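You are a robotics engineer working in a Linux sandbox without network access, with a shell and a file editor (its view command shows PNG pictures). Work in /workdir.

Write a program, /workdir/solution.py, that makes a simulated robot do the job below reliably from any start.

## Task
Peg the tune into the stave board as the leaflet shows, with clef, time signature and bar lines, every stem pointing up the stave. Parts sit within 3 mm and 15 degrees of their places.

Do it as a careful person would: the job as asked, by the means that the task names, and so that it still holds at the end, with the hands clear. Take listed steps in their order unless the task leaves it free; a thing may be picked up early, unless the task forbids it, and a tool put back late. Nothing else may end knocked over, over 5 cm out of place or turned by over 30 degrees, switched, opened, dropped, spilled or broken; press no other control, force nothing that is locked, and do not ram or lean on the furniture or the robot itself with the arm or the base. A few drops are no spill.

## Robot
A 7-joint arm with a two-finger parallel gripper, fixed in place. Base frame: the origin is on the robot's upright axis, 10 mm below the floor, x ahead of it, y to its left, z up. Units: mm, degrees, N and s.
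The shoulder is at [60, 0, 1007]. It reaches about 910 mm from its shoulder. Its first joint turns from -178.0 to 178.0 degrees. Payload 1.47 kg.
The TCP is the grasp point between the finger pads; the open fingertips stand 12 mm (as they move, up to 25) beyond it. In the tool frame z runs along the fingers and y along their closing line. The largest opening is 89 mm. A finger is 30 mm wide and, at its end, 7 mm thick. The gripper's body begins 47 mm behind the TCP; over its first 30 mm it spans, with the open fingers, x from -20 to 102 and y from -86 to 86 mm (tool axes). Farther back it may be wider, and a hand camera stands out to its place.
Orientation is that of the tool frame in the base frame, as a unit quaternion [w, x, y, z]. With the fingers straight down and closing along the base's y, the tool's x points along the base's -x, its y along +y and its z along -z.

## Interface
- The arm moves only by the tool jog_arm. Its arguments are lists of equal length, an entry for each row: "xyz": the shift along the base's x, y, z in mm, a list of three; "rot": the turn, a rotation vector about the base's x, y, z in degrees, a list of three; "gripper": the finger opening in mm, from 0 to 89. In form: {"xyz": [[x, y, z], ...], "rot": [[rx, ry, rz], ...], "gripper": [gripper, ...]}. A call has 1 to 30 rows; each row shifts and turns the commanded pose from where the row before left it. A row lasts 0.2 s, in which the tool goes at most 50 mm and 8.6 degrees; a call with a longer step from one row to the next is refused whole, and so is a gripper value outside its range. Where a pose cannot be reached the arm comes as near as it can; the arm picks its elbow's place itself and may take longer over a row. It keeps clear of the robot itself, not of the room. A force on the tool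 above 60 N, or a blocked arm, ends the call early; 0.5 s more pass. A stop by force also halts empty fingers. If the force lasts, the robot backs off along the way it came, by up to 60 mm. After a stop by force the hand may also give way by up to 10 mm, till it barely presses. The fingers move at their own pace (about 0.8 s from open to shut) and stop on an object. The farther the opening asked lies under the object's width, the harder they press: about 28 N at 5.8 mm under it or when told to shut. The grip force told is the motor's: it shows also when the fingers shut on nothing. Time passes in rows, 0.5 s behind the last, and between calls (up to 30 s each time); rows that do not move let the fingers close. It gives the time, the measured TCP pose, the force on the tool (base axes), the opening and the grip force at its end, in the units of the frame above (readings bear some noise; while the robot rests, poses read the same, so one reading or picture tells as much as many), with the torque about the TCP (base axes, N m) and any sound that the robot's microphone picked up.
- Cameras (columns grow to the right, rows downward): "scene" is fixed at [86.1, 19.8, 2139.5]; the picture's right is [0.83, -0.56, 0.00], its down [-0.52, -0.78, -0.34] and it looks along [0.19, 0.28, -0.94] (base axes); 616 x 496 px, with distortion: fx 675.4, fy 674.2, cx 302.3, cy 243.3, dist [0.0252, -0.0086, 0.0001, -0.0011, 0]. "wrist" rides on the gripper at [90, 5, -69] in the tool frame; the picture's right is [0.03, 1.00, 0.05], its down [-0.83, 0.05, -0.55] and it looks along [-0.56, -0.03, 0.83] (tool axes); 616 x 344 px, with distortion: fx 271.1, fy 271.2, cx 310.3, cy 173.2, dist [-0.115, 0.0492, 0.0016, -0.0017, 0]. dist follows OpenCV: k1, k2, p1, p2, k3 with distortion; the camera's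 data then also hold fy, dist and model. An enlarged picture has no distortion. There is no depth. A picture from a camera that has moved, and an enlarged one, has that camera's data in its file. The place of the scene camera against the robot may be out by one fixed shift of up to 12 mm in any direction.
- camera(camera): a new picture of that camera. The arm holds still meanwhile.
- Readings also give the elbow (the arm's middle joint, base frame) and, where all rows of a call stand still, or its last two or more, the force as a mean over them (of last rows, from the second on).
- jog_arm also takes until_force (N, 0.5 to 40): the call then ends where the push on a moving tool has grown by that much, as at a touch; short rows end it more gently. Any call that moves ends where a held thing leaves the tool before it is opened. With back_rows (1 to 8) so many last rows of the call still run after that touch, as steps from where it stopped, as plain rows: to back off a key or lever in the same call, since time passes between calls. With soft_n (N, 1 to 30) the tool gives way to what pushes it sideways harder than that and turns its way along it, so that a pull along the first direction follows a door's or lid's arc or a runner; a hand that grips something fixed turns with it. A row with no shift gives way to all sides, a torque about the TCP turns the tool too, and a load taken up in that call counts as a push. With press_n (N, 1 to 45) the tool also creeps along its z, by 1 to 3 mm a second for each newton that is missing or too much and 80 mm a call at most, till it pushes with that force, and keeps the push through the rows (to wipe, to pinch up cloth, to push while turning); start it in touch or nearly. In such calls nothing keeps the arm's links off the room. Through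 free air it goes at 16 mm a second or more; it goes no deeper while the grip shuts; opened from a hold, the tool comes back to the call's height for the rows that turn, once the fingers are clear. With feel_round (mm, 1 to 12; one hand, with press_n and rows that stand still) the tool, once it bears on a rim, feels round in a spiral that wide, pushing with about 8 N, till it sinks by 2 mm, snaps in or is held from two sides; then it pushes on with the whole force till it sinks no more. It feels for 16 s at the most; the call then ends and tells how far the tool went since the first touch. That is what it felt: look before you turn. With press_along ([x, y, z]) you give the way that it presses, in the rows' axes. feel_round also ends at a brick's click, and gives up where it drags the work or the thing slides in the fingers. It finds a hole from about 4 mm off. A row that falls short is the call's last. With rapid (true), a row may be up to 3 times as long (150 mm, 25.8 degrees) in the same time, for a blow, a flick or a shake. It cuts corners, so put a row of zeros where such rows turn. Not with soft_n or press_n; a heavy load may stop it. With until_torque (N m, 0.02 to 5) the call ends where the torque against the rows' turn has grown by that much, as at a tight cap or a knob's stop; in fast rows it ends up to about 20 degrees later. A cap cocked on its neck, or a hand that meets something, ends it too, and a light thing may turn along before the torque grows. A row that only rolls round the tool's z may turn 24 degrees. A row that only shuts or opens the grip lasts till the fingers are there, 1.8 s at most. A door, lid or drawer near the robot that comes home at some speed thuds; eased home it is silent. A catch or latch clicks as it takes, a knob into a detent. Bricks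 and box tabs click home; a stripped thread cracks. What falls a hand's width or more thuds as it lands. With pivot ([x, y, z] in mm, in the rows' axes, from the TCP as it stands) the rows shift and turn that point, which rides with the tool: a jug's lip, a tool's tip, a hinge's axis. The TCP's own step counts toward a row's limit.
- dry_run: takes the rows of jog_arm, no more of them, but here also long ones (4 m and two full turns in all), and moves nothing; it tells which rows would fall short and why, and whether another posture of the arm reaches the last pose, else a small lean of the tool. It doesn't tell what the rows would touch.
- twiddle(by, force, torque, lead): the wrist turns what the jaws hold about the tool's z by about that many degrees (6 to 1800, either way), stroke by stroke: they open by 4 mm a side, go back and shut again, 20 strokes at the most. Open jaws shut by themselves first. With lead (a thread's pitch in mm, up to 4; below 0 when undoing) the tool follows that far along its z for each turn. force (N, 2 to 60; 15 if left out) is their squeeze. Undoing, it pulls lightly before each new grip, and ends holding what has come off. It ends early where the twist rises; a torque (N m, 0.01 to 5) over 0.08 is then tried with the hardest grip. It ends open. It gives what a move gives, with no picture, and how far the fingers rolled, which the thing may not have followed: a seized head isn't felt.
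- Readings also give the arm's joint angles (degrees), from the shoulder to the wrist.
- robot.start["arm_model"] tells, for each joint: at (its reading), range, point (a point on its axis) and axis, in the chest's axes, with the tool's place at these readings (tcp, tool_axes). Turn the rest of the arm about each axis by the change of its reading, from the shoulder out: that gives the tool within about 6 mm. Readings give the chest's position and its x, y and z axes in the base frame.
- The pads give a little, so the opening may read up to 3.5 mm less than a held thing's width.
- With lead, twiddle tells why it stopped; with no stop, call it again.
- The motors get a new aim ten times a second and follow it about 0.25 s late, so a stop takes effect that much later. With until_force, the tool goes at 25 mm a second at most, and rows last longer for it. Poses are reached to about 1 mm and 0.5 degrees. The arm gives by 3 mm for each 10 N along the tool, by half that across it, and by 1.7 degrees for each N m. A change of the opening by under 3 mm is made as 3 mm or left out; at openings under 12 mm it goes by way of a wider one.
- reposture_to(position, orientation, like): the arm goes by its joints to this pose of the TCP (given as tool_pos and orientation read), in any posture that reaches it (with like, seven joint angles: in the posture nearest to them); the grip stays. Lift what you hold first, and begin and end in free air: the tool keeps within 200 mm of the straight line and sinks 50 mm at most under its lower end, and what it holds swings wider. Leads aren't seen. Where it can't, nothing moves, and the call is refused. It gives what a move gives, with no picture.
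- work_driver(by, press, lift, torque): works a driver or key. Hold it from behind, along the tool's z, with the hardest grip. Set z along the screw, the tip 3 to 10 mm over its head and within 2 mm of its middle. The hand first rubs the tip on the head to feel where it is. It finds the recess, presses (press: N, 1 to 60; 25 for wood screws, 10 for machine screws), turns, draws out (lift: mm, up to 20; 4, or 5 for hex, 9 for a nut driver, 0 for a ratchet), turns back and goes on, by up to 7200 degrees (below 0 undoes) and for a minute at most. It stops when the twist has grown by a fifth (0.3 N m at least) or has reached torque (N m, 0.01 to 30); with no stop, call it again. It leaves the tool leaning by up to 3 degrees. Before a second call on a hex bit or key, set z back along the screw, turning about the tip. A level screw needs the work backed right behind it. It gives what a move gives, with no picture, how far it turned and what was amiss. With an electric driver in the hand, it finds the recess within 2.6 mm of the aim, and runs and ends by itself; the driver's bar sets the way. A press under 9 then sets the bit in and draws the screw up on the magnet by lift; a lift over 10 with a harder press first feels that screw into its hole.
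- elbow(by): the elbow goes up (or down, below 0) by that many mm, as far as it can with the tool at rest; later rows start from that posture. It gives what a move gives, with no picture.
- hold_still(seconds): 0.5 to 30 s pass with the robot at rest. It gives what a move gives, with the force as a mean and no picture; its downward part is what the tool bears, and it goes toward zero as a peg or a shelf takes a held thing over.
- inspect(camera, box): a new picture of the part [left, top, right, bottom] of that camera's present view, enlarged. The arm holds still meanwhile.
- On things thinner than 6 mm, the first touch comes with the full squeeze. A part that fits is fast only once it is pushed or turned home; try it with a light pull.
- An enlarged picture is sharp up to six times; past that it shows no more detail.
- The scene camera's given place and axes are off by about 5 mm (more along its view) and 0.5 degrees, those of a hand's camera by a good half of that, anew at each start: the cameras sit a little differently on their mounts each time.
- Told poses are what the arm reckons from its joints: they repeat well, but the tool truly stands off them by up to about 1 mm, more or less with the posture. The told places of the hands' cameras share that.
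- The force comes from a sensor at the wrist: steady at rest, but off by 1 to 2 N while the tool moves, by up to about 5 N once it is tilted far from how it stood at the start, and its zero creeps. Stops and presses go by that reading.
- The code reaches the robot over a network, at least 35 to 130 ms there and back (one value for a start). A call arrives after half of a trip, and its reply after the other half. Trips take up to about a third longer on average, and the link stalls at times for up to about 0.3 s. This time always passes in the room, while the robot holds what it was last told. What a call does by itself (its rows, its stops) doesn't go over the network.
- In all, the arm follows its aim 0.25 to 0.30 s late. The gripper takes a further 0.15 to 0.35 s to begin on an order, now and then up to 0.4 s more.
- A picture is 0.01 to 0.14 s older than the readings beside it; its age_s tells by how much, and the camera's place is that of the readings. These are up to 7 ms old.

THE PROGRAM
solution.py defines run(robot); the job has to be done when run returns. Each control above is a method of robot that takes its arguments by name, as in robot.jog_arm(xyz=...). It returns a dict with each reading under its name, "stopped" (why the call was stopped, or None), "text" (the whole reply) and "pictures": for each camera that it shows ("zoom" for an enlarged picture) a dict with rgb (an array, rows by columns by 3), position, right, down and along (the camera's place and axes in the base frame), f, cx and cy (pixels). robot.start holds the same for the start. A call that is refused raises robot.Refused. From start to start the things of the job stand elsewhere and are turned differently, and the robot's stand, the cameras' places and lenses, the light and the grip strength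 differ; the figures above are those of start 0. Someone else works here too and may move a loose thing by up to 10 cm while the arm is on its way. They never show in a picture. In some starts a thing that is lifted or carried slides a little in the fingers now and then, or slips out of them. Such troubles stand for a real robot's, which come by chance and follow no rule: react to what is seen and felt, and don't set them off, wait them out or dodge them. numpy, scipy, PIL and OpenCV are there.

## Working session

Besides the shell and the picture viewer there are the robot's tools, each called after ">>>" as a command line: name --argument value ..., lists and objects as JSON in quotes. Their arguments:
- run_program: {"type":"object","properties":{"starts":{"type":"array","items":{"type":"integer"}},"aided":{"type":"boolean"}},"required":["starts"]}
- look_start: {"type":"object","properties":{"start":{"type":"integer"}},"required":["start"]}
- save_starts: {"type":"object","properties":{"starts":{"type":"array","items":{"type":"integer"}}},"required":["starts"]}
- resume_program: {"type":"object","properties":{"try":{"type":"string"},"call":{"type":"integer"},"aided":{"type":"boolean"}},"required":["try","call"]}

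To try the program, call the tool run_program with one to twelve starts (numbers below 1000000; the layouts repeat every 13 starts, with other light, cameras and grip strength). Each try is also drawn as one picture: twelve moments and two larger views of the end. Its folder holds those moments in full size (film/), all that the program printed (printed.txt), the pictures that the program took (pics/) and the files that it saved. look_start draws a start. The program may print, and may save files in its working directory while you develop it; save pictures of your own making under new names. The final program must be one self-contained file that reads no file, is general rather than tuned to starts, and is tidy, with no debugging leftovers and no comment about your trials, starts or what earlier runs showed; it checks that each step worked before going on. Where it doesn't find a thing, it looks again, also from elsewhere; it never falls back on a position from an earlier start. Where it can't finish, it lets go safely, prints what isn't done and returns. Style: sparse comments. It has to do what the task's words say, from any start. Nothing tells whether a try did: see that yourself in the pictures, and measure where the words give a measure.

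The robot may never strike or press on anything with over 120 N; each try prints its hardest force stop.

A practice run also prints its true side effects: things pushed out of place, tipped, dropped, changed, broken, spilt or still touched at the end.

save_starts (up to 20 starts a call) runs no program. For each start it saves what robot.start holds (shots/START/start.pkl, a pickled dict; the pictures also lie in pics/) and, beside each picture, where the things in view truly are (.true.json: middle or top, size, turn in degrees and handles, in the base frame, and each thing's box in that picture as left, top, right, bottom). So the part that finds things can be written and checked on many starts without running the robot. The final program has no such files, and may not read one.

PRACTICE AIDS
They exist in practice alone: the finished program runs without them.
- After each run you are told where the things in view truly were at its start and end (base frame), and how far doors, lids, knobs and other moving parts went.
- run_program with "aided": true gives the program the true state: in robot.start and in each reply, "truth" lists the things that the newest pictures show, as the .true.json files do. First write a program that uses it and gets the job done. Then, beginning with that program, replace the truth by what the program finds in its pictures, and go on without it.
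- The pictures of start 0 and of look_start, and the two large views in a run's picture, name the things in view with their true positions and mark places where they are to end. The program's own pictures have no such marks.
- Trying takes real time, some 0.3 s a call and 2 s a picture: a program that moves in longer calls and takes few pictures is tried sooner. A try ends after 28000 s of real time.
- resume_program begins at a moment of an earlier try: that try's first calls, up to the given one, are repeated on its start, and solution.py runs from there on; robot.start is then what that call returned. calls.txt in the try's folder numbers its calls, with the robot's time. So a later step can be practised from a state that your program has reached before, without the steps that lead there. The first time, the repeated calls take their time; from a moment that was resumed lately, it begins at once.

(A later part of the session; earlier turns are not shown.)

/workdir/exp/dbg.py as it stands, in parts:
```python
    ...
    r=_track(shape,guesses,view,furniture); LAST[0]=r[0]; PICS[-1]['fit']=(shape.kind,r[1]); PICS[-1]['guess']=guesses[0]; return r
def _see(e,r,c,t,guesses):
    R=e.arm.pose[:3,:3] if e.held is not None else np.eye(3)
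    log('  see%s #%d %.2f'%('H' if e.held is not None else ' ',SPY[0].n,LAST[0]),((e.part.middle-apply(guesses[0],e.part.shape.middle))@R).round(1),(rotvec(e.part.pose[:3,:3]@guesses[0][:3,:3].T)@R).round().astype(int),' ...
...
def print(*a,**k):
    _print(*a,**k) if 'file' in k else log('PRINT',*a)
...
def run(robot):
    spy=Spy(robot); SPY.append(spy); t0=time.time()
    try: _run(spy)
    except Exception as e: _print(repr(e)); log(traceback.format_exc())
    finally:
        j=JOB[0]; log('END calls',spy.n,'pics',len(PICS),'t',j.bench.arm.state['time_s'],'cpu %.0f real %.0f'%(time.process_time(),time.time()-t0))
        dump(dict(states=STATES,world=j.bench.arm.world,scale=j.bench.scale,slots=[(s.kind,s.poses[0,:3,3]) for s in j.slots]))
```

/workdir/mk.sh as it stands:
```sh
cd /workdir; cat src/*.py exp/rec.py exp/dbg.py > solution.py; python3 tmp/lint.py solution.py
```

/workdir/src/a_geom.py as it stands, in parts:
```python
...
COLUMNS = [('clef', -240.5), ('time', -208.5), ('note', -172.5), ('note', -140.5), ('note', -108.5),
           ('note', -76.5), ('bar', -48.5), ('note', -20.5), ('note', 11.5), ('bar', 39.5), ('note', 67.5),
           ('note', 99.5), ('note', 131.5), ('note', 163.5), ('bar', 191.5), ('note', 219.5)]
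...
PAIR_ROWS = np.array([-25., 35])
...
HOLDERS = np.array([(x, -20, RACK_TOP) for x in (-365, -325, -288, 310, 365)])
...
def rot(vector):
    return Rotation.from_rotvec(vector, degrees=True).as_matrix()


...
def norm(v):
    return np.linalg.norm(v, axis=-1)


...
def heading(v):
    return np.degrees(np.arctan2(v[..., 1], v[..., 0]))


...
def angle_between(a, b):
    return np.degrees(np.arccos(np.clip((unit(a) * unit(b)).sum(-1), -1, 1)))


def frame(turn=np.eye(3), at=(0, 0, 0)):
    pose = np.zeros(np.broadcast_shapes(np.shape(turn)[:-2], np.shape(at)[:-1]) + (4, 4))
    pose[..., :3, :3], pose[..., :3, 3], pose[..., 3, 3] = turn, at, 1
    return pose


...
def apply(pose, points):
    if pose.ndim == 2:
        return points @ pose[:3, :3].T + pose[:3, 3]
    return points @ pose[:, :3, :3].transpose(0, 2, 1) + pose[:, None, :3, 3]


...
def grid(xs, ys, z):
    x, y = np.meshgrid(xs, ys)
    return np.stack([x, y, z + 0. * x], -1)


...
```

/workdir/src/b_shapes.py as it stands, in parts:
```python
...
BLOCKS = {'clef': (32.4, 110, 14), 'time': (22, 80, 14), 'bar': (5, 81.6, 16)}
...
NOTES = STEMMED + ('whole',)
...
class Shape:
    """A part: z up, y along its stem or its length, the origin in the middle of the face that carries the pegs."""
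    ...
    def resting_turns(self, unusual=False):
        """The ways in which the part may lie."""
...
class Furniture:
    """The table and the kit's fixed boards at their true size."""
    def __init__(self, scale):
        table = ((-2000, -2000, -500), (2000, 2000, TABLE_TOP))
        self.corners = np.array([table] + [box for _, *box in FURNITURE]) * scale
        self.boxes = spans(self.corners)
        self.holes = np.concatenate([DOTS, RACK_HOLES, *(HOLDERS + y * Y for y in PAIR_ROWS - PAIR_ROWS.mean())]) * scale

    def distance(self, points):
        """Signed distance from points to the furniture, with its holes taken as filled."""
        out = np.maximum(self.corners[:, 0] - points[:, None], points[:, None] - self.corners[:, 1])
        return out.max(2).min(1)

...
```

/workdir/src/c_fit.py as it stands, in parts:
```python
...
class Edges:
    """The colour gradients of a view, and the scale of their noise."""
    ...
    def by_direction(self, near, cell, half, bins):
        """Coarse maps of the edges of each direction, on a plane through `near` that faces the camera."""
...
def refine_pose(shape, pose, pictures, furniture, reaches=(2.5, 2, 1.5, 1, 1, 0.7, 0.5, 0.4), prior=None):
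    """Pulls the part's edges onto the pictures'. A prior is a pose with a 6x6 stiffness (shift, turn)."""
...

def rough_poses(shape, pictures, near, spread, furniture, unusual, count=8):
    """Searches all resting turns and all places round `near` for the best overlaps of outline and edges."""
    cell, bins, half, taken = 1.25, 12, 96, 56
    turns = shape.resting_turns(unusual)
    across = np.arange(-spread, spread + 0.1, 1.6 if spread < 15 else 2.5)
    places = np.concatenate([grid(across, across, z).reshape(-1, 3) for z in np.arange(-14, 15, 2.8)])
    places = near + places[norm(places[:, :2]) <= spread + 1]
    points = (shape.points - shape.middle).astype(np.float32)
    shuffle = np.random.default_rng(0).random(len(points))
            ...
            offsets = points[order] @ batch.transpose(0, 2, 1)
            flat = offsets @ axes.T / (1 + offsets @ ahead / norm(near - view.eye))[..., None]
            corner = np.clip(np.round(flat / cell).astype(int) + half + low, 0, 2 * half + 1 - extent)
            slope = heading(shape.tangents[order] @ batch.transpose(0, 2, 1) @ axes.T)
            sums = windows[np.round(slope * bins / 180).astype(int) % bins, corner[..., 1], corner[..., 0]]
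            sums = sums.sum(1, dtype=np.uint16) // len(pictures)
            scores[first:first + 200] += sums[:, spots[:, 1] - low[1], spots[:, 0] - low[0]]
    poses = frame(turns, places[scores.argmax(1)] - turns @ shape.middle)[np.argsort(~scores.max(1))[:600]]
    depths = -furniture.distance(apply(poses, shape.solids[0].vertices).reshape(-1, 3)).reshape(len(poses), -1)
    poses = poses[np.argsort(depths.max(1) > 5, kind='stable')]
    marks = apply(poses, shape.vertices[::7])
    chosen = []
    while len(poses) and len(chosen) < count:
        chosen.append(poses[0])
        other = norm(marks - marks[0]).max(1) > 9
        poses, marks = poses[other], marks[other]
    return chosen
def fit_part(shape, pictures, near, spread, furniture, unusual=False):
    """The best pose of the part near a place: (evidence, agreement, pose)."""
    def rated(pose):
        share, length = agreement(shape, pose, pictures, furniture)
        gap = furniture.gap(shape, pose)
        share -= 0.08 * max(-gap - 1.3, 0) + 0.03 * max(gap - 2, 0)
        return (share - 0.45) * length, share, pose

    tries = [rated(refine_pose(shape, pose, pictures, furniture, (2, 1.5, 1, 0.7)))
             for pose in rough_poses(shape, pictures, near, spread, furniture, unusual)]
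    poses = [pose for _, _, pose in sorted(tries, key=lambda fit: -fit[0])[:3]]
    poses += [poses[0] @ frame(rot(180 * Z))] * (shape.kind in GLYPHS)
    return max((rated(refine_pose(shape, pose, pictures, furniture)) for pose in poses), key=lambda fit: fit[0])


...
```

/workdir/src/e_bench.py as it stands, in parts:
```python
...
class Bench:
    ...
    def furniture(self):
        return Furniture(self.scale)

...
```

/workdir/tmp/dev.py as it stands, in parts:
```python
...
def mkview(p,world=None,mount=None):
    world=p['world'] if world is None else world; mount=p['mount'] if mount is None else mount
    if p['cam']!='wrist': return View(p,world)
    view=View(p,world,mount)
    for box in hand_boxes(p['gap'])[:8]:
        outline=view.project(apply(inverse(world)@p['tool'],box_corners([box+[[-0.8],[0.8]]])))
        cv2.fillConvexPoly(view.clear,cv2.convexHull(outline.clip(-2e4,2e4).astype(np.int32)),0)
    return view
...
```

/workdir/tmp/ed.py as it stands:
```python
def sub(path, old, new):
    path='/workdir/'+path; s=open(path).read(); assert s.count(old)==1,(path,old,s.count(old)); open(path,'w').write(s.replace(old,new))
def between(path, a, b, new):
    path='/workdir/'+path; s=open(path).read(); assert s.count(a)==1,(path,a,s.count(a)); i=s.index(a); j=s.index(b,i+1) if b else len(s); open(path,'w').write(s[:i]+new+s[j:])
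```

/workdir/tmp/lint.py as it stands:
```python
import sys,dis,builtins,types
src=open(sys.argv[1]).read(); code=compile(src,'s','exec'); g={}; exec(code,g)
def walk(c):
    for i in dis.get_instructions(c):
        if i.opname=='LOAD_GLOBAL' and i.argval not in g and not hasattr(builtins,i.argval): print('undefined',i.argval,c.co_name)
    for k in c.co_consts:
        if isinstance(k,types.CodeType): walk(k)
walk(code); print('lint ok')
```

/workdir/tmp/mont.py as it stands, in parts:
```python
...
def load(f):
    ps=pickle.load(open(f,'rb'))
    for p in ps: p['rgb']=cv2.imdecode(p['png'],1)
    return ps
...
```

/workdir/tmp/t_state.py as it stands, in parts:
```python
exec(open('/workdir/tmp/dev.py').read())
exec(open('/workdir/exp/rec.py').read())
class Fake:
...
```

View /workdir/tmp/m1.png

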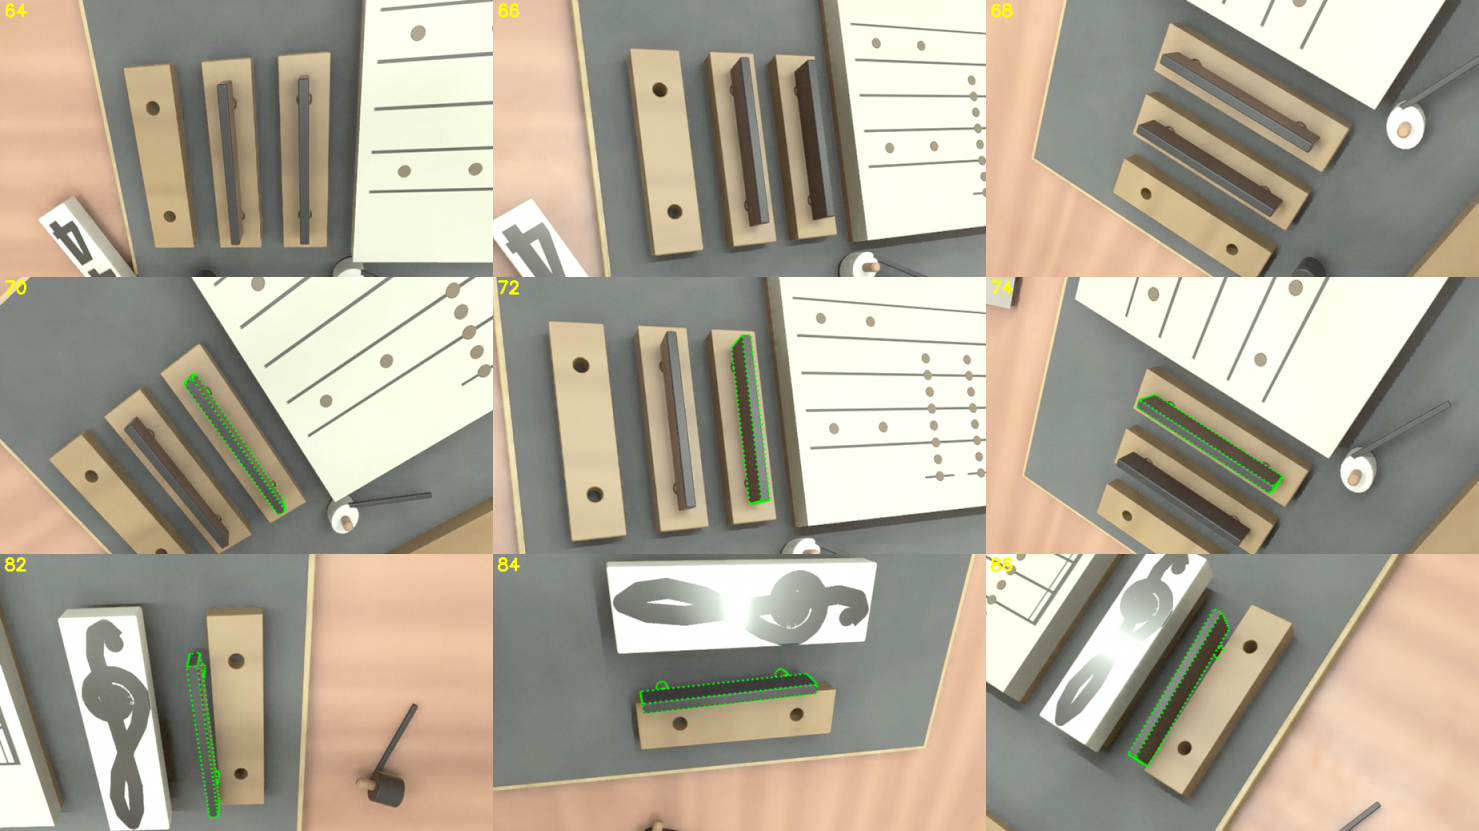

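```bash
cd /workdir && cat > tmp/e.py <<'EOF'
exec(open('/workdir/tmp/ed.py').read())
between('src/c_fit.py',"def rough_poses(","    depths = -furniture.distance(apply(poses",'''def overlaps(shape, turns, places, edges, near):
    """How well the outline lies on the picture's edges, for each turn at each place."""
    cell, bins, half, taken = 1.25, 12, 96, 56
    ahead, axes, maps = edges.by_direction(near, cell, half, bins)
    spots = np.round((places - near) @ axes.T / cell).astype(int)
    low, extent = spots.min(0), np.ptp(spots, axis=0) + 1
    outline = shape.outline((edges.view.eye - near) @ turns + shape.middle)[0]
    order = np.argsort(np.random.default_rng(0).random(len(shape.points)) - outline, 1)
    order = np.take_along_axis(order, np.arange(taken) % outline.sum(1)[:, None], 1)
    offsets = (shape.points[order] - shape.middle) @ turns.transpose(0, 2, 1)
    flat = offsets @ axes.T / (1 + offsets @ ahead / norm(near - edges.view.eye))[..., None]
    corner = np.clip(np.round(flat / cell).astype(int) + half + low, 0, 2 * half + 1 - extent)
    slope = heading(shape.tangents[order] @ turns.transpose(0, 2, 1) @ axes.T)
    windows = np.lib.stride_tricks.sliding_window_view(maps, extent[::-1], (1, 2))
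    sums = windows[np.round(slope * bins / 180).astype(int) % bins, corner[..., 1], corner[..., 0]]
    return sums.sum(1, dtype=np.uint16)[:, spots[:, 1] - low[1], spots[:, 0] - low[0]]


def rough_poses(shape, pictures, near, spread, furniture, unusual, count=8):
    """Searches all resting turns and all places round `near` for the best overlaps of outline and edges."""
    turns = shape.resting_turns(unusual)
    across = np.arange(-spread, spread + 0.1, 1.6 if spread < 15 else 2.5)
    places = np.concatenate([grid(across, across, z).reshape(-1, 3) for z in np.arange(-14, 15, 2.8)])
    places = near + places[norm(places[:, :2]) <= spread + 1]
    poses, best = [], []
    for batch in np.array_split(turns, len(turns) // 64 + 1):
        scores = sum(overlaps(shape, batch, places, edges, near) for edges in pictures)
        poses.append(frame(batch, places[scores.argmax(1)] - batch @ shape.middle))
        best.append(scores.max(1))
    poses = np.concatenate(poses)[np.argsort(~np.concatenate(best))[:600]]
''')
sub('src/c_fit.py','''    tries = [rated(refine_pose(shape, pose, pictures, furniture, (2, 1.5, 1, 0.7)))
             for pose in rough_poses(shape, pictures, near, spread, furniture, unusual)]
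''','''    starts = rough_poses(shape, pictures, near, spread, furniture, unusual, 8 if shape.kind in NOTES else 14)
    if shape.kind in BLOCKS:
        starts += [frame(rot(yaw * Z), seat) for seat in furniture.seats if norm(seat - near) < 20 for yaw in (0, 180)]
    tries = [rated(refine_pose(shape, pose, pictures, furniture, (2, 1.5, 1, 0.7))) for pose in starts]
''')
sub('src/c_fit.py',"unusual, count=8):","unusual, count):")
sub('src/b_shapes.py',"        self.holes = ","        self.seats = np.array([*HOLDERS, *((x, PAIR_ROWS.mean(), 0) for kind, x in COLUMNS if kind != 'note')]) * scale\n        self.holes = ")
sub('exp/dbg.py',"def _see(e,r,c,t,guesses):","def _see(e,r,c,t,guesses,view=None):")
sub('exp/dbg.py',"'cpu %.0f real %.0f'%(time.process_time(),time.time()-t0)","'cpu %.0f real %.0f rss %d'%(time.process_time(),time.time()-t0,__import__('resource').getrusage(0).ru_maxrss/1024)")
sub('exp/rec.py',"CAP*1.3","CAP*2")
EOF
python3 tmp/e.py; cat > tmp/t_ex.py <<'EOF'
exec(open('/workdir/tmp/dev.py').read())
import resource
rss=lambda: resource.getrusage(0).ru_maxrss//1024
print('rss',rss())
run=sys.argv[1]; ps=pickle.load(open(f'runs/{run}/pics.pkl','rb')); print('rss',rss())
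for a in sys.argv[2:]:
    n,near,kinds=a.split(':'); near=np.array(eval(near),float)
    sel=[p for p in ps if p['n']<=int(n)][-3:]
    for p in sel: p['rgb']=cv2.imdecode(p['png'],1)
    pics=[Edges(mkview(p)) for p in sel]; sc=sel[0]['scale']
    for kind in kinds.split(','):
        for odd in (False,True):
            t=time.process_time(); e,s,pose=fit_part(Shape(kind,sc),pics,near,34 if kind in BLOCKS else 24,Furniture(sc),odd)
            print(n,kind,odd,'%.1f %.2f'%(e,s),pose[:3,3],'tilt %.0f yaw %.0f'%(angle_between(pose[:3,2],Z),heading(pose[:3,0])),'%.1fs'%(time.process_time()-t),'rss',rss())
EOF
python3 tmp/t_ex.py 013_start10 '68:(-302,-19,-4):bar,clef,time' '62:(-339,-19,-4):bar' '86:(339,-19,-4):bar' '92:(412,-68,-12):quarter'; /usr/bin/time -v python3 tmp/t_state.py 013_start10 999 3 2>&1 | grep -E 'start|Maximum res|User'
```

```text
rss 98
rss 123
68 bar False 40.9 0.86 [-302.35  -18.5    -7.64] tilt 0 yaw 0 1.3s rss 207
68 bar True 40.9 0.86 [-302.35  -18.5    -7.64] tilt 0 yaw 0 1.2s rss 207
68 clef False -18.1 0.35 [-296.19  -13.91   -4.93] tilt 173 yaw -180 1.4s rss 207
68 clef True -17.9 0.35 [-296.25  -13.91   -4.9 ] tilt 173 yaw -180 2.4s rss 207
68 time False -10.9 0.39 [-291.06  -18.45    1.3 ] tilt 89 yaw 1 1.2s rss 207
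68 time True -11.0 0.38 [-312.92  -18.65    1.94] tilt 92 yaw -0 2.2s rss 207
62 bar False 0.9 0.46 [-327.89  -20.78   -6.07] tilt 107 yaw 180 1.4s rss 221
62 bar True 1.5 0.46 [-327.86  -19.73   -6.07] tilt 107 yaw -0 1.3s rss 221
86 bar False -2.3 0.43 [324.27 -37.2    3.8 ] tilt 22 yaw 3 1.4s rss 223
86 bar True -4.5 0.41 [324.7  -24.91  -9.89] tilt 3 yaw -1 1.3s rss 223
92 quarter False 28.0 0.74 [406.85 -62.92 -19.04] tilt 90 yaw -102 1.2s rss 227
92 quarter True 28.0 0.74 [406.85 -62.92 -19.04] tilt 90 yaw -102 1.3s rss 227
```

```bash
cd /workdir && sh mk.sh && rm -rf runs/013_start{0,1,2,7,8,12,17}/pics.pkl; df -h . | tail -1; (while true; do echo $(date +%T) $(free -m | awk '/Mem/{print $3,$7}') $(ps -eo rss --sort=-rss | sed -n 2,4p | awk '{printf "%d ",$1/1024}'); sleep 20; done > tmp/mem.txt 2>&1 &)
```

```text
lint ok
/dev/vda        252G  3.0G   79G   4% /
```

>>> run_program --starts '[0,1,3,6,9,10,12]' --aided true

```text
start 0: the program ran to its end; ended at 1453 s after 768 calls; force stops 0; side effects: none; picture: runs/014_start0/film.png
truly, at the start (base frame, mm): quarter note middle [118.0, 586.0, 753.0], turned -37.0 degrees; quarter note middle [-13.0, 672.0, 739.0], turned 10.0 degrees; quarter note middle [283.0, 369.0, 747.0], turned -5.0 degrees; quarter note middle [146.0, 491.0, 747.0], turned 11.0 degrees; half note middle [547.0, 294.0, 747.0], turned 134.0 degrees; half note middle [214.0, 430.0, 742.0], turned 158.0 degrees; quarter note middle [245.0, 564.0, 752.0], turned -165.0 degrees; quarter note middle [292.0, 523.0, 748.0], turned -101.0 degrees; quarter note middle [704.0, 202.0, 739.0], turned -108.0 degrees; quarter note middle [623.0, 146.0, 752.0], turned 123.0 degrees; whole note middle [53.0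, 555.0, 742.0], turned -101.0 degrees; treble clef middle [658.0, 322.0, 752.0], turned -42.0 degrees; time signature middle [135.0, 791.0, 741.0], turned -28.0 degrees; bar line middle [201.0, 728.0, 753.0], turned 138.0 degrees; bar line middle [227.0, 704.0, 753.0], turned 139.0 degrees; bar line middle [697.0, 287.0, 753.0], turned 138.0 degrees
truly, at the end (base frame, mm): quarter note middle [395.0, 587.0, 761.0], turned -41.0 degrees; quarter note middle [343.0, 621.0, 761.0], turned -42.0 degrees; quarter note middle [528.0, 481.0, 761.0], turned -43.0 degrees; quarter note middle [365.0, 600.0, 761.0], turned -41.0 degrees; half note middle [459.0, 530.0, 761.0], turned -43.0 degrees; half note middle [442.0, 558.0, 761.0], turned -42.0 degrees; quarter note middle [545.0, 453.0, 761.0], turned -42.0 degrees; quarter note middle [568.0, 433.0, 761.0], turned -42.0 degrees; quarter note middle [492.0, 487.0, 761.0], turned -43.0 degrees; quarter note middle [320.0, 641.0, 761.0], turned -42.0 degrees; whole note middle [588.0, 375.0, 761.0], turned -40.0 degrees; treble clef middle [277.0, 692.0, 760.0], turned -42.0 degrees; time signature middle [301.0, 671.0, 760.0], turned -42.0 degrees; bar line middle [415.0, 569.0, 761.0], turned 138.0 degrees; bar line middle [478.0, 512.0, 761.0], turned 138.0 degrees; bar line middle [587.0, 415.0, 761.0], turned 138.0 degrees

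start 1: the program ran to its end; ended at 1159 s after 633 calls; force stops 0; side effects: none; picture: runs/014_start1/film.png
truly, at the start (base frame, mm): quarter note middle [221.0, 678.0, 740.0], turned -149.0 degrees; quarter note middle [247.0, 252.0, 741.0], turned 3.0 degrees; quarter note middle [47.0, 489.0, 744.0], turned -178.0 degrees; quarter note middle [482.0, 220.0, 740.0], turned -59.0 degrees; half note middle [448.0, 16.0, 732.0], turned 31.0 degrees; half note middle [144.0, 417.0, 745.0], turned -42.0 degrees; quarter note middle [325.0, 206.0, 745.0], turned 10.0 degrees; quarter note middle [384.0, 130.0, 744.0], turned -7.0 degrees; quarter note middle [386.0, 77.0, 732.0], turned -71.0 degrees; quarter note middle [538.0, -28.0, 740.0], turned 99.0 degrees; whole note middle [140.0, 655.0, 735.0], turned 122.0 degrees; treble clef middle [625.0, 153.0, 745.0], turned 130.0 degrees; time signature middle [160.0, 550.0, 743.0], turned -160.0 degrees; bar line middle [226.0, 604.0, 746.0], turned 131.0 degrees; bar line middle [249.0, 577.0, 746.0], turned 131.0 degrees; bar line middle [659.0, 114.0, 746.0], turned 131.0 degrees
truly, at the end (base frame, mm): quarter note middle [354.0, 482.0, 753.0], turned -49.0 degrees; quarter note middle [333.0, 505.0, 753.0], turned -49.0 degrees; quarter note middle [374.0, 459.0, 753.0], turned -49.0 degrees; quarter note middle [518.0, 324.0, 753.0], turned -49.0 degrees; half note middle [456.0, 381.0, 753.0], turned -49.0 degrees; half note middle [443.0, 410.0, 753.0], turned -48.0 degrees; quarter note middle [400.0, 443.0, 753.0], turned -48.0 degrees; quarter note middle [484.0, 335.0, 753.0], turned -49.0 degrees; quarter note middle [531.0, 295.0, 753.0], turned -49.0 degrees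; quarter note middle [551.0, 273.0, 753.0], turned -48.0 degrees; whole note middle [565.0, 214.0, 753.0], turned -49.0 degrees; treble clef middle [298.0, 559.0, 752.0], turned -48.0 degrees; time signature middle [318.0, 536.0, 752.0], turned -49.0 degrees; bar line middle [418.0, 423.0, 753.0], turned 131.0 degrees; bar line middle [473.0, 360.0, 753.0], turned 132.0 degrees; bar line middle [568.0, 252.0, 753.0], turned 131.0 degrees

start 3: the program ran to its end; ended at 1665 s after 840 calls; force stops 0; side effects: none; picture: runs/014_start3/film.png
truly, at the start (base frame, mm): quarter note middle [322.0, 389.0, 742.0], turned 23.0 degrees; quarter note middle [468.0, 461.0, 736.0], turned -35.0 degrees; quarter note middle [312.0, 47.0, 736.0], turned 111.0 degrees; quarter note middle [316.0, 173.0, 737.0], turned -8.0 degrees; half note middle [606.0, -293.0, 745.0], turned 131.0 degrees; half note middle [365.0, 417.0, 745.0], turned -126.0 degrees; quarter note middle [324.0, -24.0, 744.0], turned -32.0 degrees; quarter note middle [304.0, -142.0, 736.0], turned 65.0 degrees; quarter note middle [473.0, -154.0, 745.0], turned -99.0 degrees; quarter note middle [551.0, -362.0, 736.0], turned -12.0 degrees; whole note middle [457.0, 372.0, 748.0], turned 154.0 degrees; treble clef middle [439.0, -333.0, 743.0], turned 171.0 degrees; time signature middle [614.0, 403.0, 746.0], turned 86.0 degrees; bar line middle [532.0, 334.0, 750.0], turned 91.0 degrees; bar line middle [533.0, 300.0, 750.0], turned 91.0 degrees; bar line middle [555.0, -317.0, 750.0], turned -42.0 degrees
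truly, at the end (base frame, mm): quarter note middle [550.0, 162.0, 758.0], turned -89.0 degrees; quarter note middle [549.0, 191.0, 758.0], turned -90.0 degrees; quarter note middle [561.0, 101.0, 758.0], turned -91.0 degrees; quarter note middle [551.0, 132.0, 758.0], turned -90.0 degrees; half note middle [563.0, 20.0, 758.0], turned -89.0 degrees; half note middle [572.0, 50.0, 758.0], turned -88.0 degrees; quarter note middle [555.0, -33.0, 758.0], turned -89.0 degrees; quarter note middle [574.0, -63.0, 758.0], turned -92.0 degrees; quarter note middle [566.0, -92.0, 758.0], turned -89.0 degrees; quarter note middle [567.0, -122.0, 758.0], turned -90.0 degrees; whole note middle [540.0, -175.0, 758.0], turned 88.0 degrees; treble clef middle [557.0, 256.0, 757.0], turned -88.0 degrees; time signature middle [558.0, 226.0, 757.0], turned -89.0 degrees; bar line middle [561.0, 76.0, 758.0], turned 91.0 degrees; bar line middle [564.0, -6.0, 758.0], turned 92.0 degrees; bar line middle [567.0, -149.0, 758.0], turned -89.0 degrees

start 6: the program ran to its end; ended at 1421 s after 761 calls; force stops 0; side effects: none; picture: runs/014_start6/film.png
truly, at the start (base frame, mm): quarter note middle [480.0, 379.0, 730.0], turned -25.0 degrees; quarter note middle [299.0, 41.0, 721.0], turned 86.0 degrees; quarter note middle [342.0, 229.0, 730.0], turned -106.0 degrees; quarter note middle [312.0, -34.0, 724.0], turned -82.0 degrees; half note middle [401.0, -230.0, 735.0], turned 108.0 degrees; half note middle [460.0, 442.0, 721.0], turned -70.0 degrees; quarter note middle [269.0, -299.0, 734.0], turned 151.0 degrees; quarter note middle [282.0, -122.0, 714.0], turned 59.0 degrees; quarter note middle [434.0, -135.0, 723.0], turned -88.0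 degrees; quarter note middle [357.0, -338.0, 735.0], turned -11.0 degrees; whole note middle [457.0, 209.0, 733.0], turned -45.0 degrees; treble clef middle [497.0, -306.0, 734.0], turned 84.0 degrees; time signature middle [361.0, 403.0, 723.0], turned -53.0 degrees; bar line middle [561.0, 318.0, 735.0], turned 84.0 degrees; bar line middle [557.0, 282.0, 735.0], turned -96.0 degrees; bar line middle [486.0, -374.0, 735.0], turned -123.0 degrees
truly, at the end (base frame, mm): quarter note middle [554.0, 103.0, 743.0], turned -97.0 degrees; quarter note middle [537.0, -70.0, 743.0], turned -97.0 degrees; quarter note middle [561.0, 70.0, 743.0], turned -97.0 degrees; quarter note middle [554.0, -103.0, 743.0], turned -96.0 degrees; half note middle [552.0, -16.0, 743.0], turned -96.0 degrees; half note middle [565.0, 14.0, 743.0], turned -96.0 degrees; quarter note middle [541.0, -134.0, 743.0], turned -96.0 degrees; quarter note middle [558.0, 135.0, 743.0], turned -96.0 degrees; quarter note middle [561.0, 166.0, 743.0], turned -96.0 degrees; quarter note middle [538.0, -165.0, 743.0], turned -96.0 degrees; whole note middle [502.0, -217.0, 743.0], turned -92.0 degrees; treble clef middle [578.0, 232.0, 742.0], turned -95.0 degrees; time signature middle [575.0, 201.0, 742.0], turned -96.0 degrees; bar line middle [558.0, 43.0, 743.0], turned 84.0 degrees; bar line middle [550.0, -43.0, 743.0], turned -96.0 degrees; bar line middle [534.0, -193.0, 743.0], turned -96.0 degrees

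start 9: the program ran to its end; ended at 1501 s after 730 calls; force stops 0; side effects: none; picture: runs/014_start9/film.png
truly, at the start (base frame, mm): quarter note middle [-18.0, 517.0, 736.0], turned 39.0 degrees; quarter note middle [-18.0, 615.0, 730.0], turned 3.0 degrees; quarter note middle [233.0, 242.0, 730.0], turned 156.0 degrees; quarter note middle [75.0, 396.0, 733.0], turned 36.0 degrees; half note middle [439.0, 234.0, 742.0], turned 142.0 degrees; half note middle [122.0, 510.0, 739.0], turned -38.0 degrees; quarter note middle [145.0, 328.0, 731.0], turned 60.0 degrees; quarter note middle [428.0, 57.0, 724.0], turned 121.0 degrees; quarter note middle [571.0, 74.0, 733.0], turned -13.0 degrees; quarter note middle [327.0, 131.0, 730.0], turned 145.0 degrees; whole note middle [11.0, 546.0, 742.0], turned 44.0 degrees; treble clef middle [586.0, 213.0, 743.0], turned 138.0 degrees; time signature middle [75.0, 684.0, 733.0], turned 77.0 degrees; bar line middle [149.0, 606.0, 744.0], turned 138.0 degrees; bar line middle [174.0, 583.0, 744.0], turned 138.0 degrees; bar line middle [627.0, 156.0, 742.0], turned 140.0 degrees
truly, at the end (base frame, mm): quarter note middle [264.0, 522.0, 751.0], turned -44.0 degrees; quarter note middle [308.0, 482.0, 751.0], turned -42.0 degrees; quarter note middle [464.0, 367.0, 751.0], turned -43.0 degrees; quarter note middle [336.0, 469.0, 751.0], turned -41.0 degrees; half note middle [397.0, 415.0, 751.0], turned -42.0 degrees; half note middle [381.0, 441.0, 751.0], turned -43.0 degrees; quarter note middle [429.0, 373.0, 751.0], turned -43.0 degrees; quarter note middle [286.0, 502.0, 751.0], turned -41.0 degrees; quarter note middle [501.0, 321.0, 751.0], turned -42.0 degrees; quarter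 note middle [480.0, 339.0, 751.0], turned -46.0 degrees; whole note middle [521.0, 265.0, 751.0], turned -41.0 degrees; treble clef middle [223.0, 571.0, 750.0], turned -42.0 degrees; time signature middle [245.0, 551.0, 750.0], turned -42.0 degrees; bar line middle [355.0, 452.0, 751.0], turned 138.0 degrees; bar line middle [416.0, 397.0, 751.0], turned 139.0 degrees; bar line middle [520.0, 303.0, 751.0], turned 138.0 degrees

start 10: the program ran to its end; ended at 1752 s after 883 calls; force stops 0; side effects: none; picture: runs/014_start10/film.png
truly, at the start (base frame, mm): quarter note middle [8.0, 521.0, 731.0], turned 73.0 degrees; quarter note middle [-31.0, 592.0, 740.0], turned -55.0 degrees; quarter note middle [236.0, 345.0, 743.0], turned -134.0 degrees; quarter note middle [93.0, 642.0, 743.0], turned 167.0 degrees; half note middle [502.0, 108.0, 731.0], turned -50.0 degrees; quarter note middle [271.0, 289.0, 731.0], turned 61.0 degrees; quarter note middle [412.0, 171.0, 731.0], turned 173.0 degrees; quarter note middle [566.0, 131.0, 739.0], turned 108.0 degrees; quarter note middle [680.0, 200.0, 731.0], turned -147.0 degrees; whole note middle [323.0, 275.0, 734.0], turned -38.0 degrees; treble clef middle [602.0, 305.0, 743.0], turned 138.0 degrees; time signature middle [58.0, 713.0, 733.0], turned 166.0 degrees; bar line middle [160.0, 696.0, 744.0], turned 138.0 degrees; bar line middle [186.0, 674.0, 744.0], turned 138.0 degrees; bar line middle [625.0, 277.0, 743.0], turned 141.0 degrees; stave tune work board middle [355.0, 462.0, 732.0], turned -42.0 degrees
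truly, at the end (base frame, mm): quarter note middle [5.0, 522.0, 731.0], turned 74.0 degrees; quarter note middle [320.0, 572.0, 752.0], turned -42.0 degrees; quarter note middle [180.0, -52.0, 48.0], turned -168.0 degrees; quarter note middle [443.0, 464.0, 752.0], turned -42.0 degrees; half note middle [410.0, 506.0, 752.0], turned -43.0 degrees; half note middle [394.0, 532.0, 752.0], turned -42.0 degrees; quarter note middle [349.0, 560.0, 752.0], turned -41.0 degrees; quarter note middle [477.0, 459.0, 752.0], turned -41.0 degrees; quarter note middle [494.0, 431.0, 752.0], turned -46.0 degrees; quarter note middle [516.0, 412.0, 752.0], turned -43.0 degrees; whole note middle [536.0, 357.0, 752.0], turned -44.0 degrees; treble clef middle [234.0, 661.0, 751.0], turned -42.0 degrees; time signature middle [256.0, 641.0, 751.0], turned -42.0 degrees; bar line middle [368.0, 543.0, 752.0], turned 139.0 degrees; bar line middle [429.0, 489.0, 752.0], turned 139.0 degrees; bar line middle [535.0, 395.0, 752.0], turned 139.0 degrees
RuntimeError('dev cap')

start 12: the program ran to its end; ended at 1247 s after 645 calls; force stops 0; side effects: none; picture: runs/014_start12/film.png
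truly, at the start (base frame, mm): quarter note middle [299.0, 701.0, 736.0], turned -131.0 degrees; quarter note middle [126.0, 461.0, 736.0], turned 136.0 degrees; quarter note middle [282.0, 450.0, 741.0], turned 102.0 degrees; quarter note middle [347.0, 328.0, 742.0], turned -44.0 degrees; half note middle [518.0, 268.0, 736.0], turned -52.0 degrees; half note middle [174.0, 767.0, 731.0], turned 156.0 degrees; quarter note middle [380.0, 222.0, 736.0], turned -17.0 degrees; quarter note middle [246.0, 353.0, 741.0], turned -5.0 degrees; quarter note middle [656.0, 26.0, 727.0], turned 162.0 degrees; quarter note middle [820.0, 190.0, 731.0], turned -56.0 degrees; whole note middle [302.0, 294.0, 740.0], turned -83.0 degrees; treble clef middle [669.0, 222.0, 741.0], turned 136.0 degrees; time signature middle [69.0, 554.0, 740.0], turned -152.0 degrees; bar line middle [236.0, 650.0, 740.0], turned 134.0 degrees; bar line middle [246.0, 631.0, 742.0], turned 136.0 degrees; bar line middle [708.0, 184.0, 742.0], turned 106.0 degrees
truly, at the end (base frame, mm): quarter note middle [361.0, 540.0, 750.0], turned -44.0 degrees; quarter note middle [383.0, 519.0, 750.0], turned -42.0 degrees; quarter note middle [413.0, 504.0, 750.0], turned -44.0 degrees; quarter note middle [545.0, 390.0, 750.0], turned -43.0 degrees; half note middle [476.0, 443.0, 750.0], turned -44.0 degrees; half note middle [461.0, 471.0, 750.0], turned -49.0 degrees; quarter note middle [561.0, 361.0, 750.0], turned -44.0 degrees; quarter note middle [508.0, 398.0, 750.0], turned -43.0 degrees; quarter note middle [584.0, 339.0, 750.0], turned -47.0 degrees; quarter note middle [339.0, 562.0, 750.0], turned -45.0 degrees; whole note middle [602.0, 279.0, 750.0], turned -41.0 degrees; treble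 clef middle [297.0, 616.0, 749.0], turned -44.0 degrees; time signature middle [320.0, 594.0, 749.0], turned -44.0 degrees; bar line middle [433.0, 484.0, 750.0], turned 136.0 degrees; bar line middle [495.0, 424.0, 750.0], turned 136.0 degrees; bar line middle [603.0, 320.0, 750.0], turned 136.0 degrees
```

```bash
cd /workdir; sort -k2 -n tmp/mem.txt | tail -1; for s in 0 1 3 6 9 10 12; do echo == $s; grep -E 'TROUBLE|REVIEW|searched|END| board ' runs/014_start$s/log.txt | cut -c1-190; done
```

```text
18:22:14 3119 865 453 449 448
== 0
searched () {} missing {} t 312.4
 board #274 [-0.43 -0.36] -0.11
 board #385 [-0.17 -0.87] -0.03
  TROUBLE run #407 the part is not where it was put
 board #413 [-0.03 -0.01] 0.02
  TROUBLE take #609 the part has moved
 board #617 [0.07 0.29] -0.03
 board #729 [-0.06  0.08] -0.03
REVIEW open [] c0.67 t0.78 q0.76 q0.75 q0.76 q0.76 b0.77 h0.77 h0.79 b0.75 q0.80 q0.79 q0.79 q0.78 b0.74 w0.69
END calls 768 pics 221 t 1452.8 cpu 200 real 1666 rss 435
== 1
searched () {} missing {} t 346.6
  TROUBLE run #512 the part is not where it was put
 board #518 [0.17 0.22] -0.06
 board #592 [-0.    0.28] 0.00
REVIEW open [] c0.72 t0.83 q0.79 q0.81 q0.80 q0.79 b0.77 h0.78 h0.79 b0.78 q0.81 q0.83 q0.81 q0.80 b0.78 w0.68
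END calls 633 pics 181 t 1159.1 cpu 115 real 1320 rss 445
== 3
searched () {} missing {} t 380.2
  TROUBLE take #181 the part has moved
 board #189 [0.26 0.3 ] 0.00
searched (array([-344.13,  -93.15,   -1.45]),) {} missing {} t 443.4
  TROUBLE take #556 the part has moved
 board #564 [-0.73  0.49] 0.06
 board #616 [-0.01 -0.31] 0.03
 board #665 [ 0.03 -0.  ] -0.03
 board #741 [ 0.39 -0.2 ] 0.10
  TROUBLE run #764 the part is not where it was put
 board #770 [-0.29  0.26] -0.05
 board #801 [-0.02  0.01] -0.03
REVIEW open [] c0.71 t0.79 q0.77 q0.74 q0.73 q0.75 b0.74 h0.75 h0.75 b0.74 q0.73 q0.73/y-3 q0.77 q0.76 b0.75 w0.70/y-3
END calls 840 pics 243 t 1664.8 cpu 195 real 1920 rss 444
== 6
searched () {} missing {} t 411.2
  TROUBLE run #589 the part is not where it was put
 board #595 [0.   0.58] -0.01
  TROUBLE travel #609 the part has left the fingers
 board #617 [ 0.03 -0.09] 0.08
searched (array([-142.27, -151.94,   60.4 ]),) {} missing {} t 1217.5
  TROUBLE run #658 the part is not where it was put
 board #664 [ 0.04 -0.04] -0.05
  TROUBLE run #687 the part is not where it was put
 board #693 [0.01 0.15] 0.02
 board #722 [-0.14 -0.09] -0.01
REVIEW open [] c0.70 t0.79 q0.81 q0.79 q0.79 q0.81 b0.80 h0.78 h0.80 b0.78 q0.81 q0.82 q0.78 q0.78 b0.71 w0.68/y3
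END calls 761 pics 224 t 1420.6 cpu 193 real 1622 rss 454
== 9
searched () {} missing {} t 514.5
  TROUBLE take #506 the part has moved
 board #514 [-0.03  0.47] -0.03
 board #691 [0.04 0.19] 0.01
REVIEW open [] c0.63 t0.67 q0.63 q0.81 q0.79 q0.78 b0.75 h0.78 h0.76 b0.72 q0.77 q0.74 q0.79/y-4 q0.76 b0.75 w0.66
END calls 730 pics 219 t 1501.2 cpu 258 real 1766 rss 477
== 10
searched () {} missing {} t 334.0
  TROUBLE lower #196 the part has turned in the fingers
 board #207 [-0.01  0.14] 0.01
  TROUBLE travel #345 the part has left the fingers
 board #353 [ 0.07 -0.12] -0.09
searched (array([-292.59, -187.37,   60.74]),) {} missing {} t 733.4
  TROUBLE travel #386 the part has left the fingers
 board #394 [ 0.03 -0.07] -0.05
searched (array([ 322.17, -176.02,   65.94]),) {} missing {'quarter': 1} t 854.4
  TROUBLE run #526 the part is not where it was put
 board #532 [-0.12  0.28] 0.01
  TROUBLE travel #546 the part has left the fingers
 board #554 [0.17 0.02] 0.00
searched (array([  39.66, -141.53,   65.5 ]),) {} missing {'quarter': 1} t 1171.9
 board #659 [ 0.04 -0.64] 0.14
  TROUBLE run #682 the part is not where it was put
 board #688 [ 0.15 -0.03] 0.03
  TROUBLE take #731 the part has moved
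 board #739 [-0.24 -0.06] -0.00
  TROUBLE run #778 the part is not where it was put
 board #784 [ 0.19 -0.04] -0.03
 board #813 [-0.07 -0.01] 0.03
END calls 884 pics 293 t 1751.9 cpu 289 real 2102 rss 551
== 12
searched () {} missing {} t 379.0
  TROUBLE run #501 the part is not where it was put
 board #507 [0.05 0.12] 0.09
  TROUBLE run #529 the part is not where it was put
 board #535 [0.1  0.05] -0.10
 board #607 [0.05 0.02] 0.03
REVIEW open [] c0.69 t0.80 q0.77 q0.72 q0.74 q0.76 b0.80 h0.76/y-5 h0.78 b0.75 q0.77 q0.77 q0.76 q0.75/y-3 b0.74 w0.69
END calls 645 pics 193 t 1247.3 cpu 152 real 1416 rss 448
```

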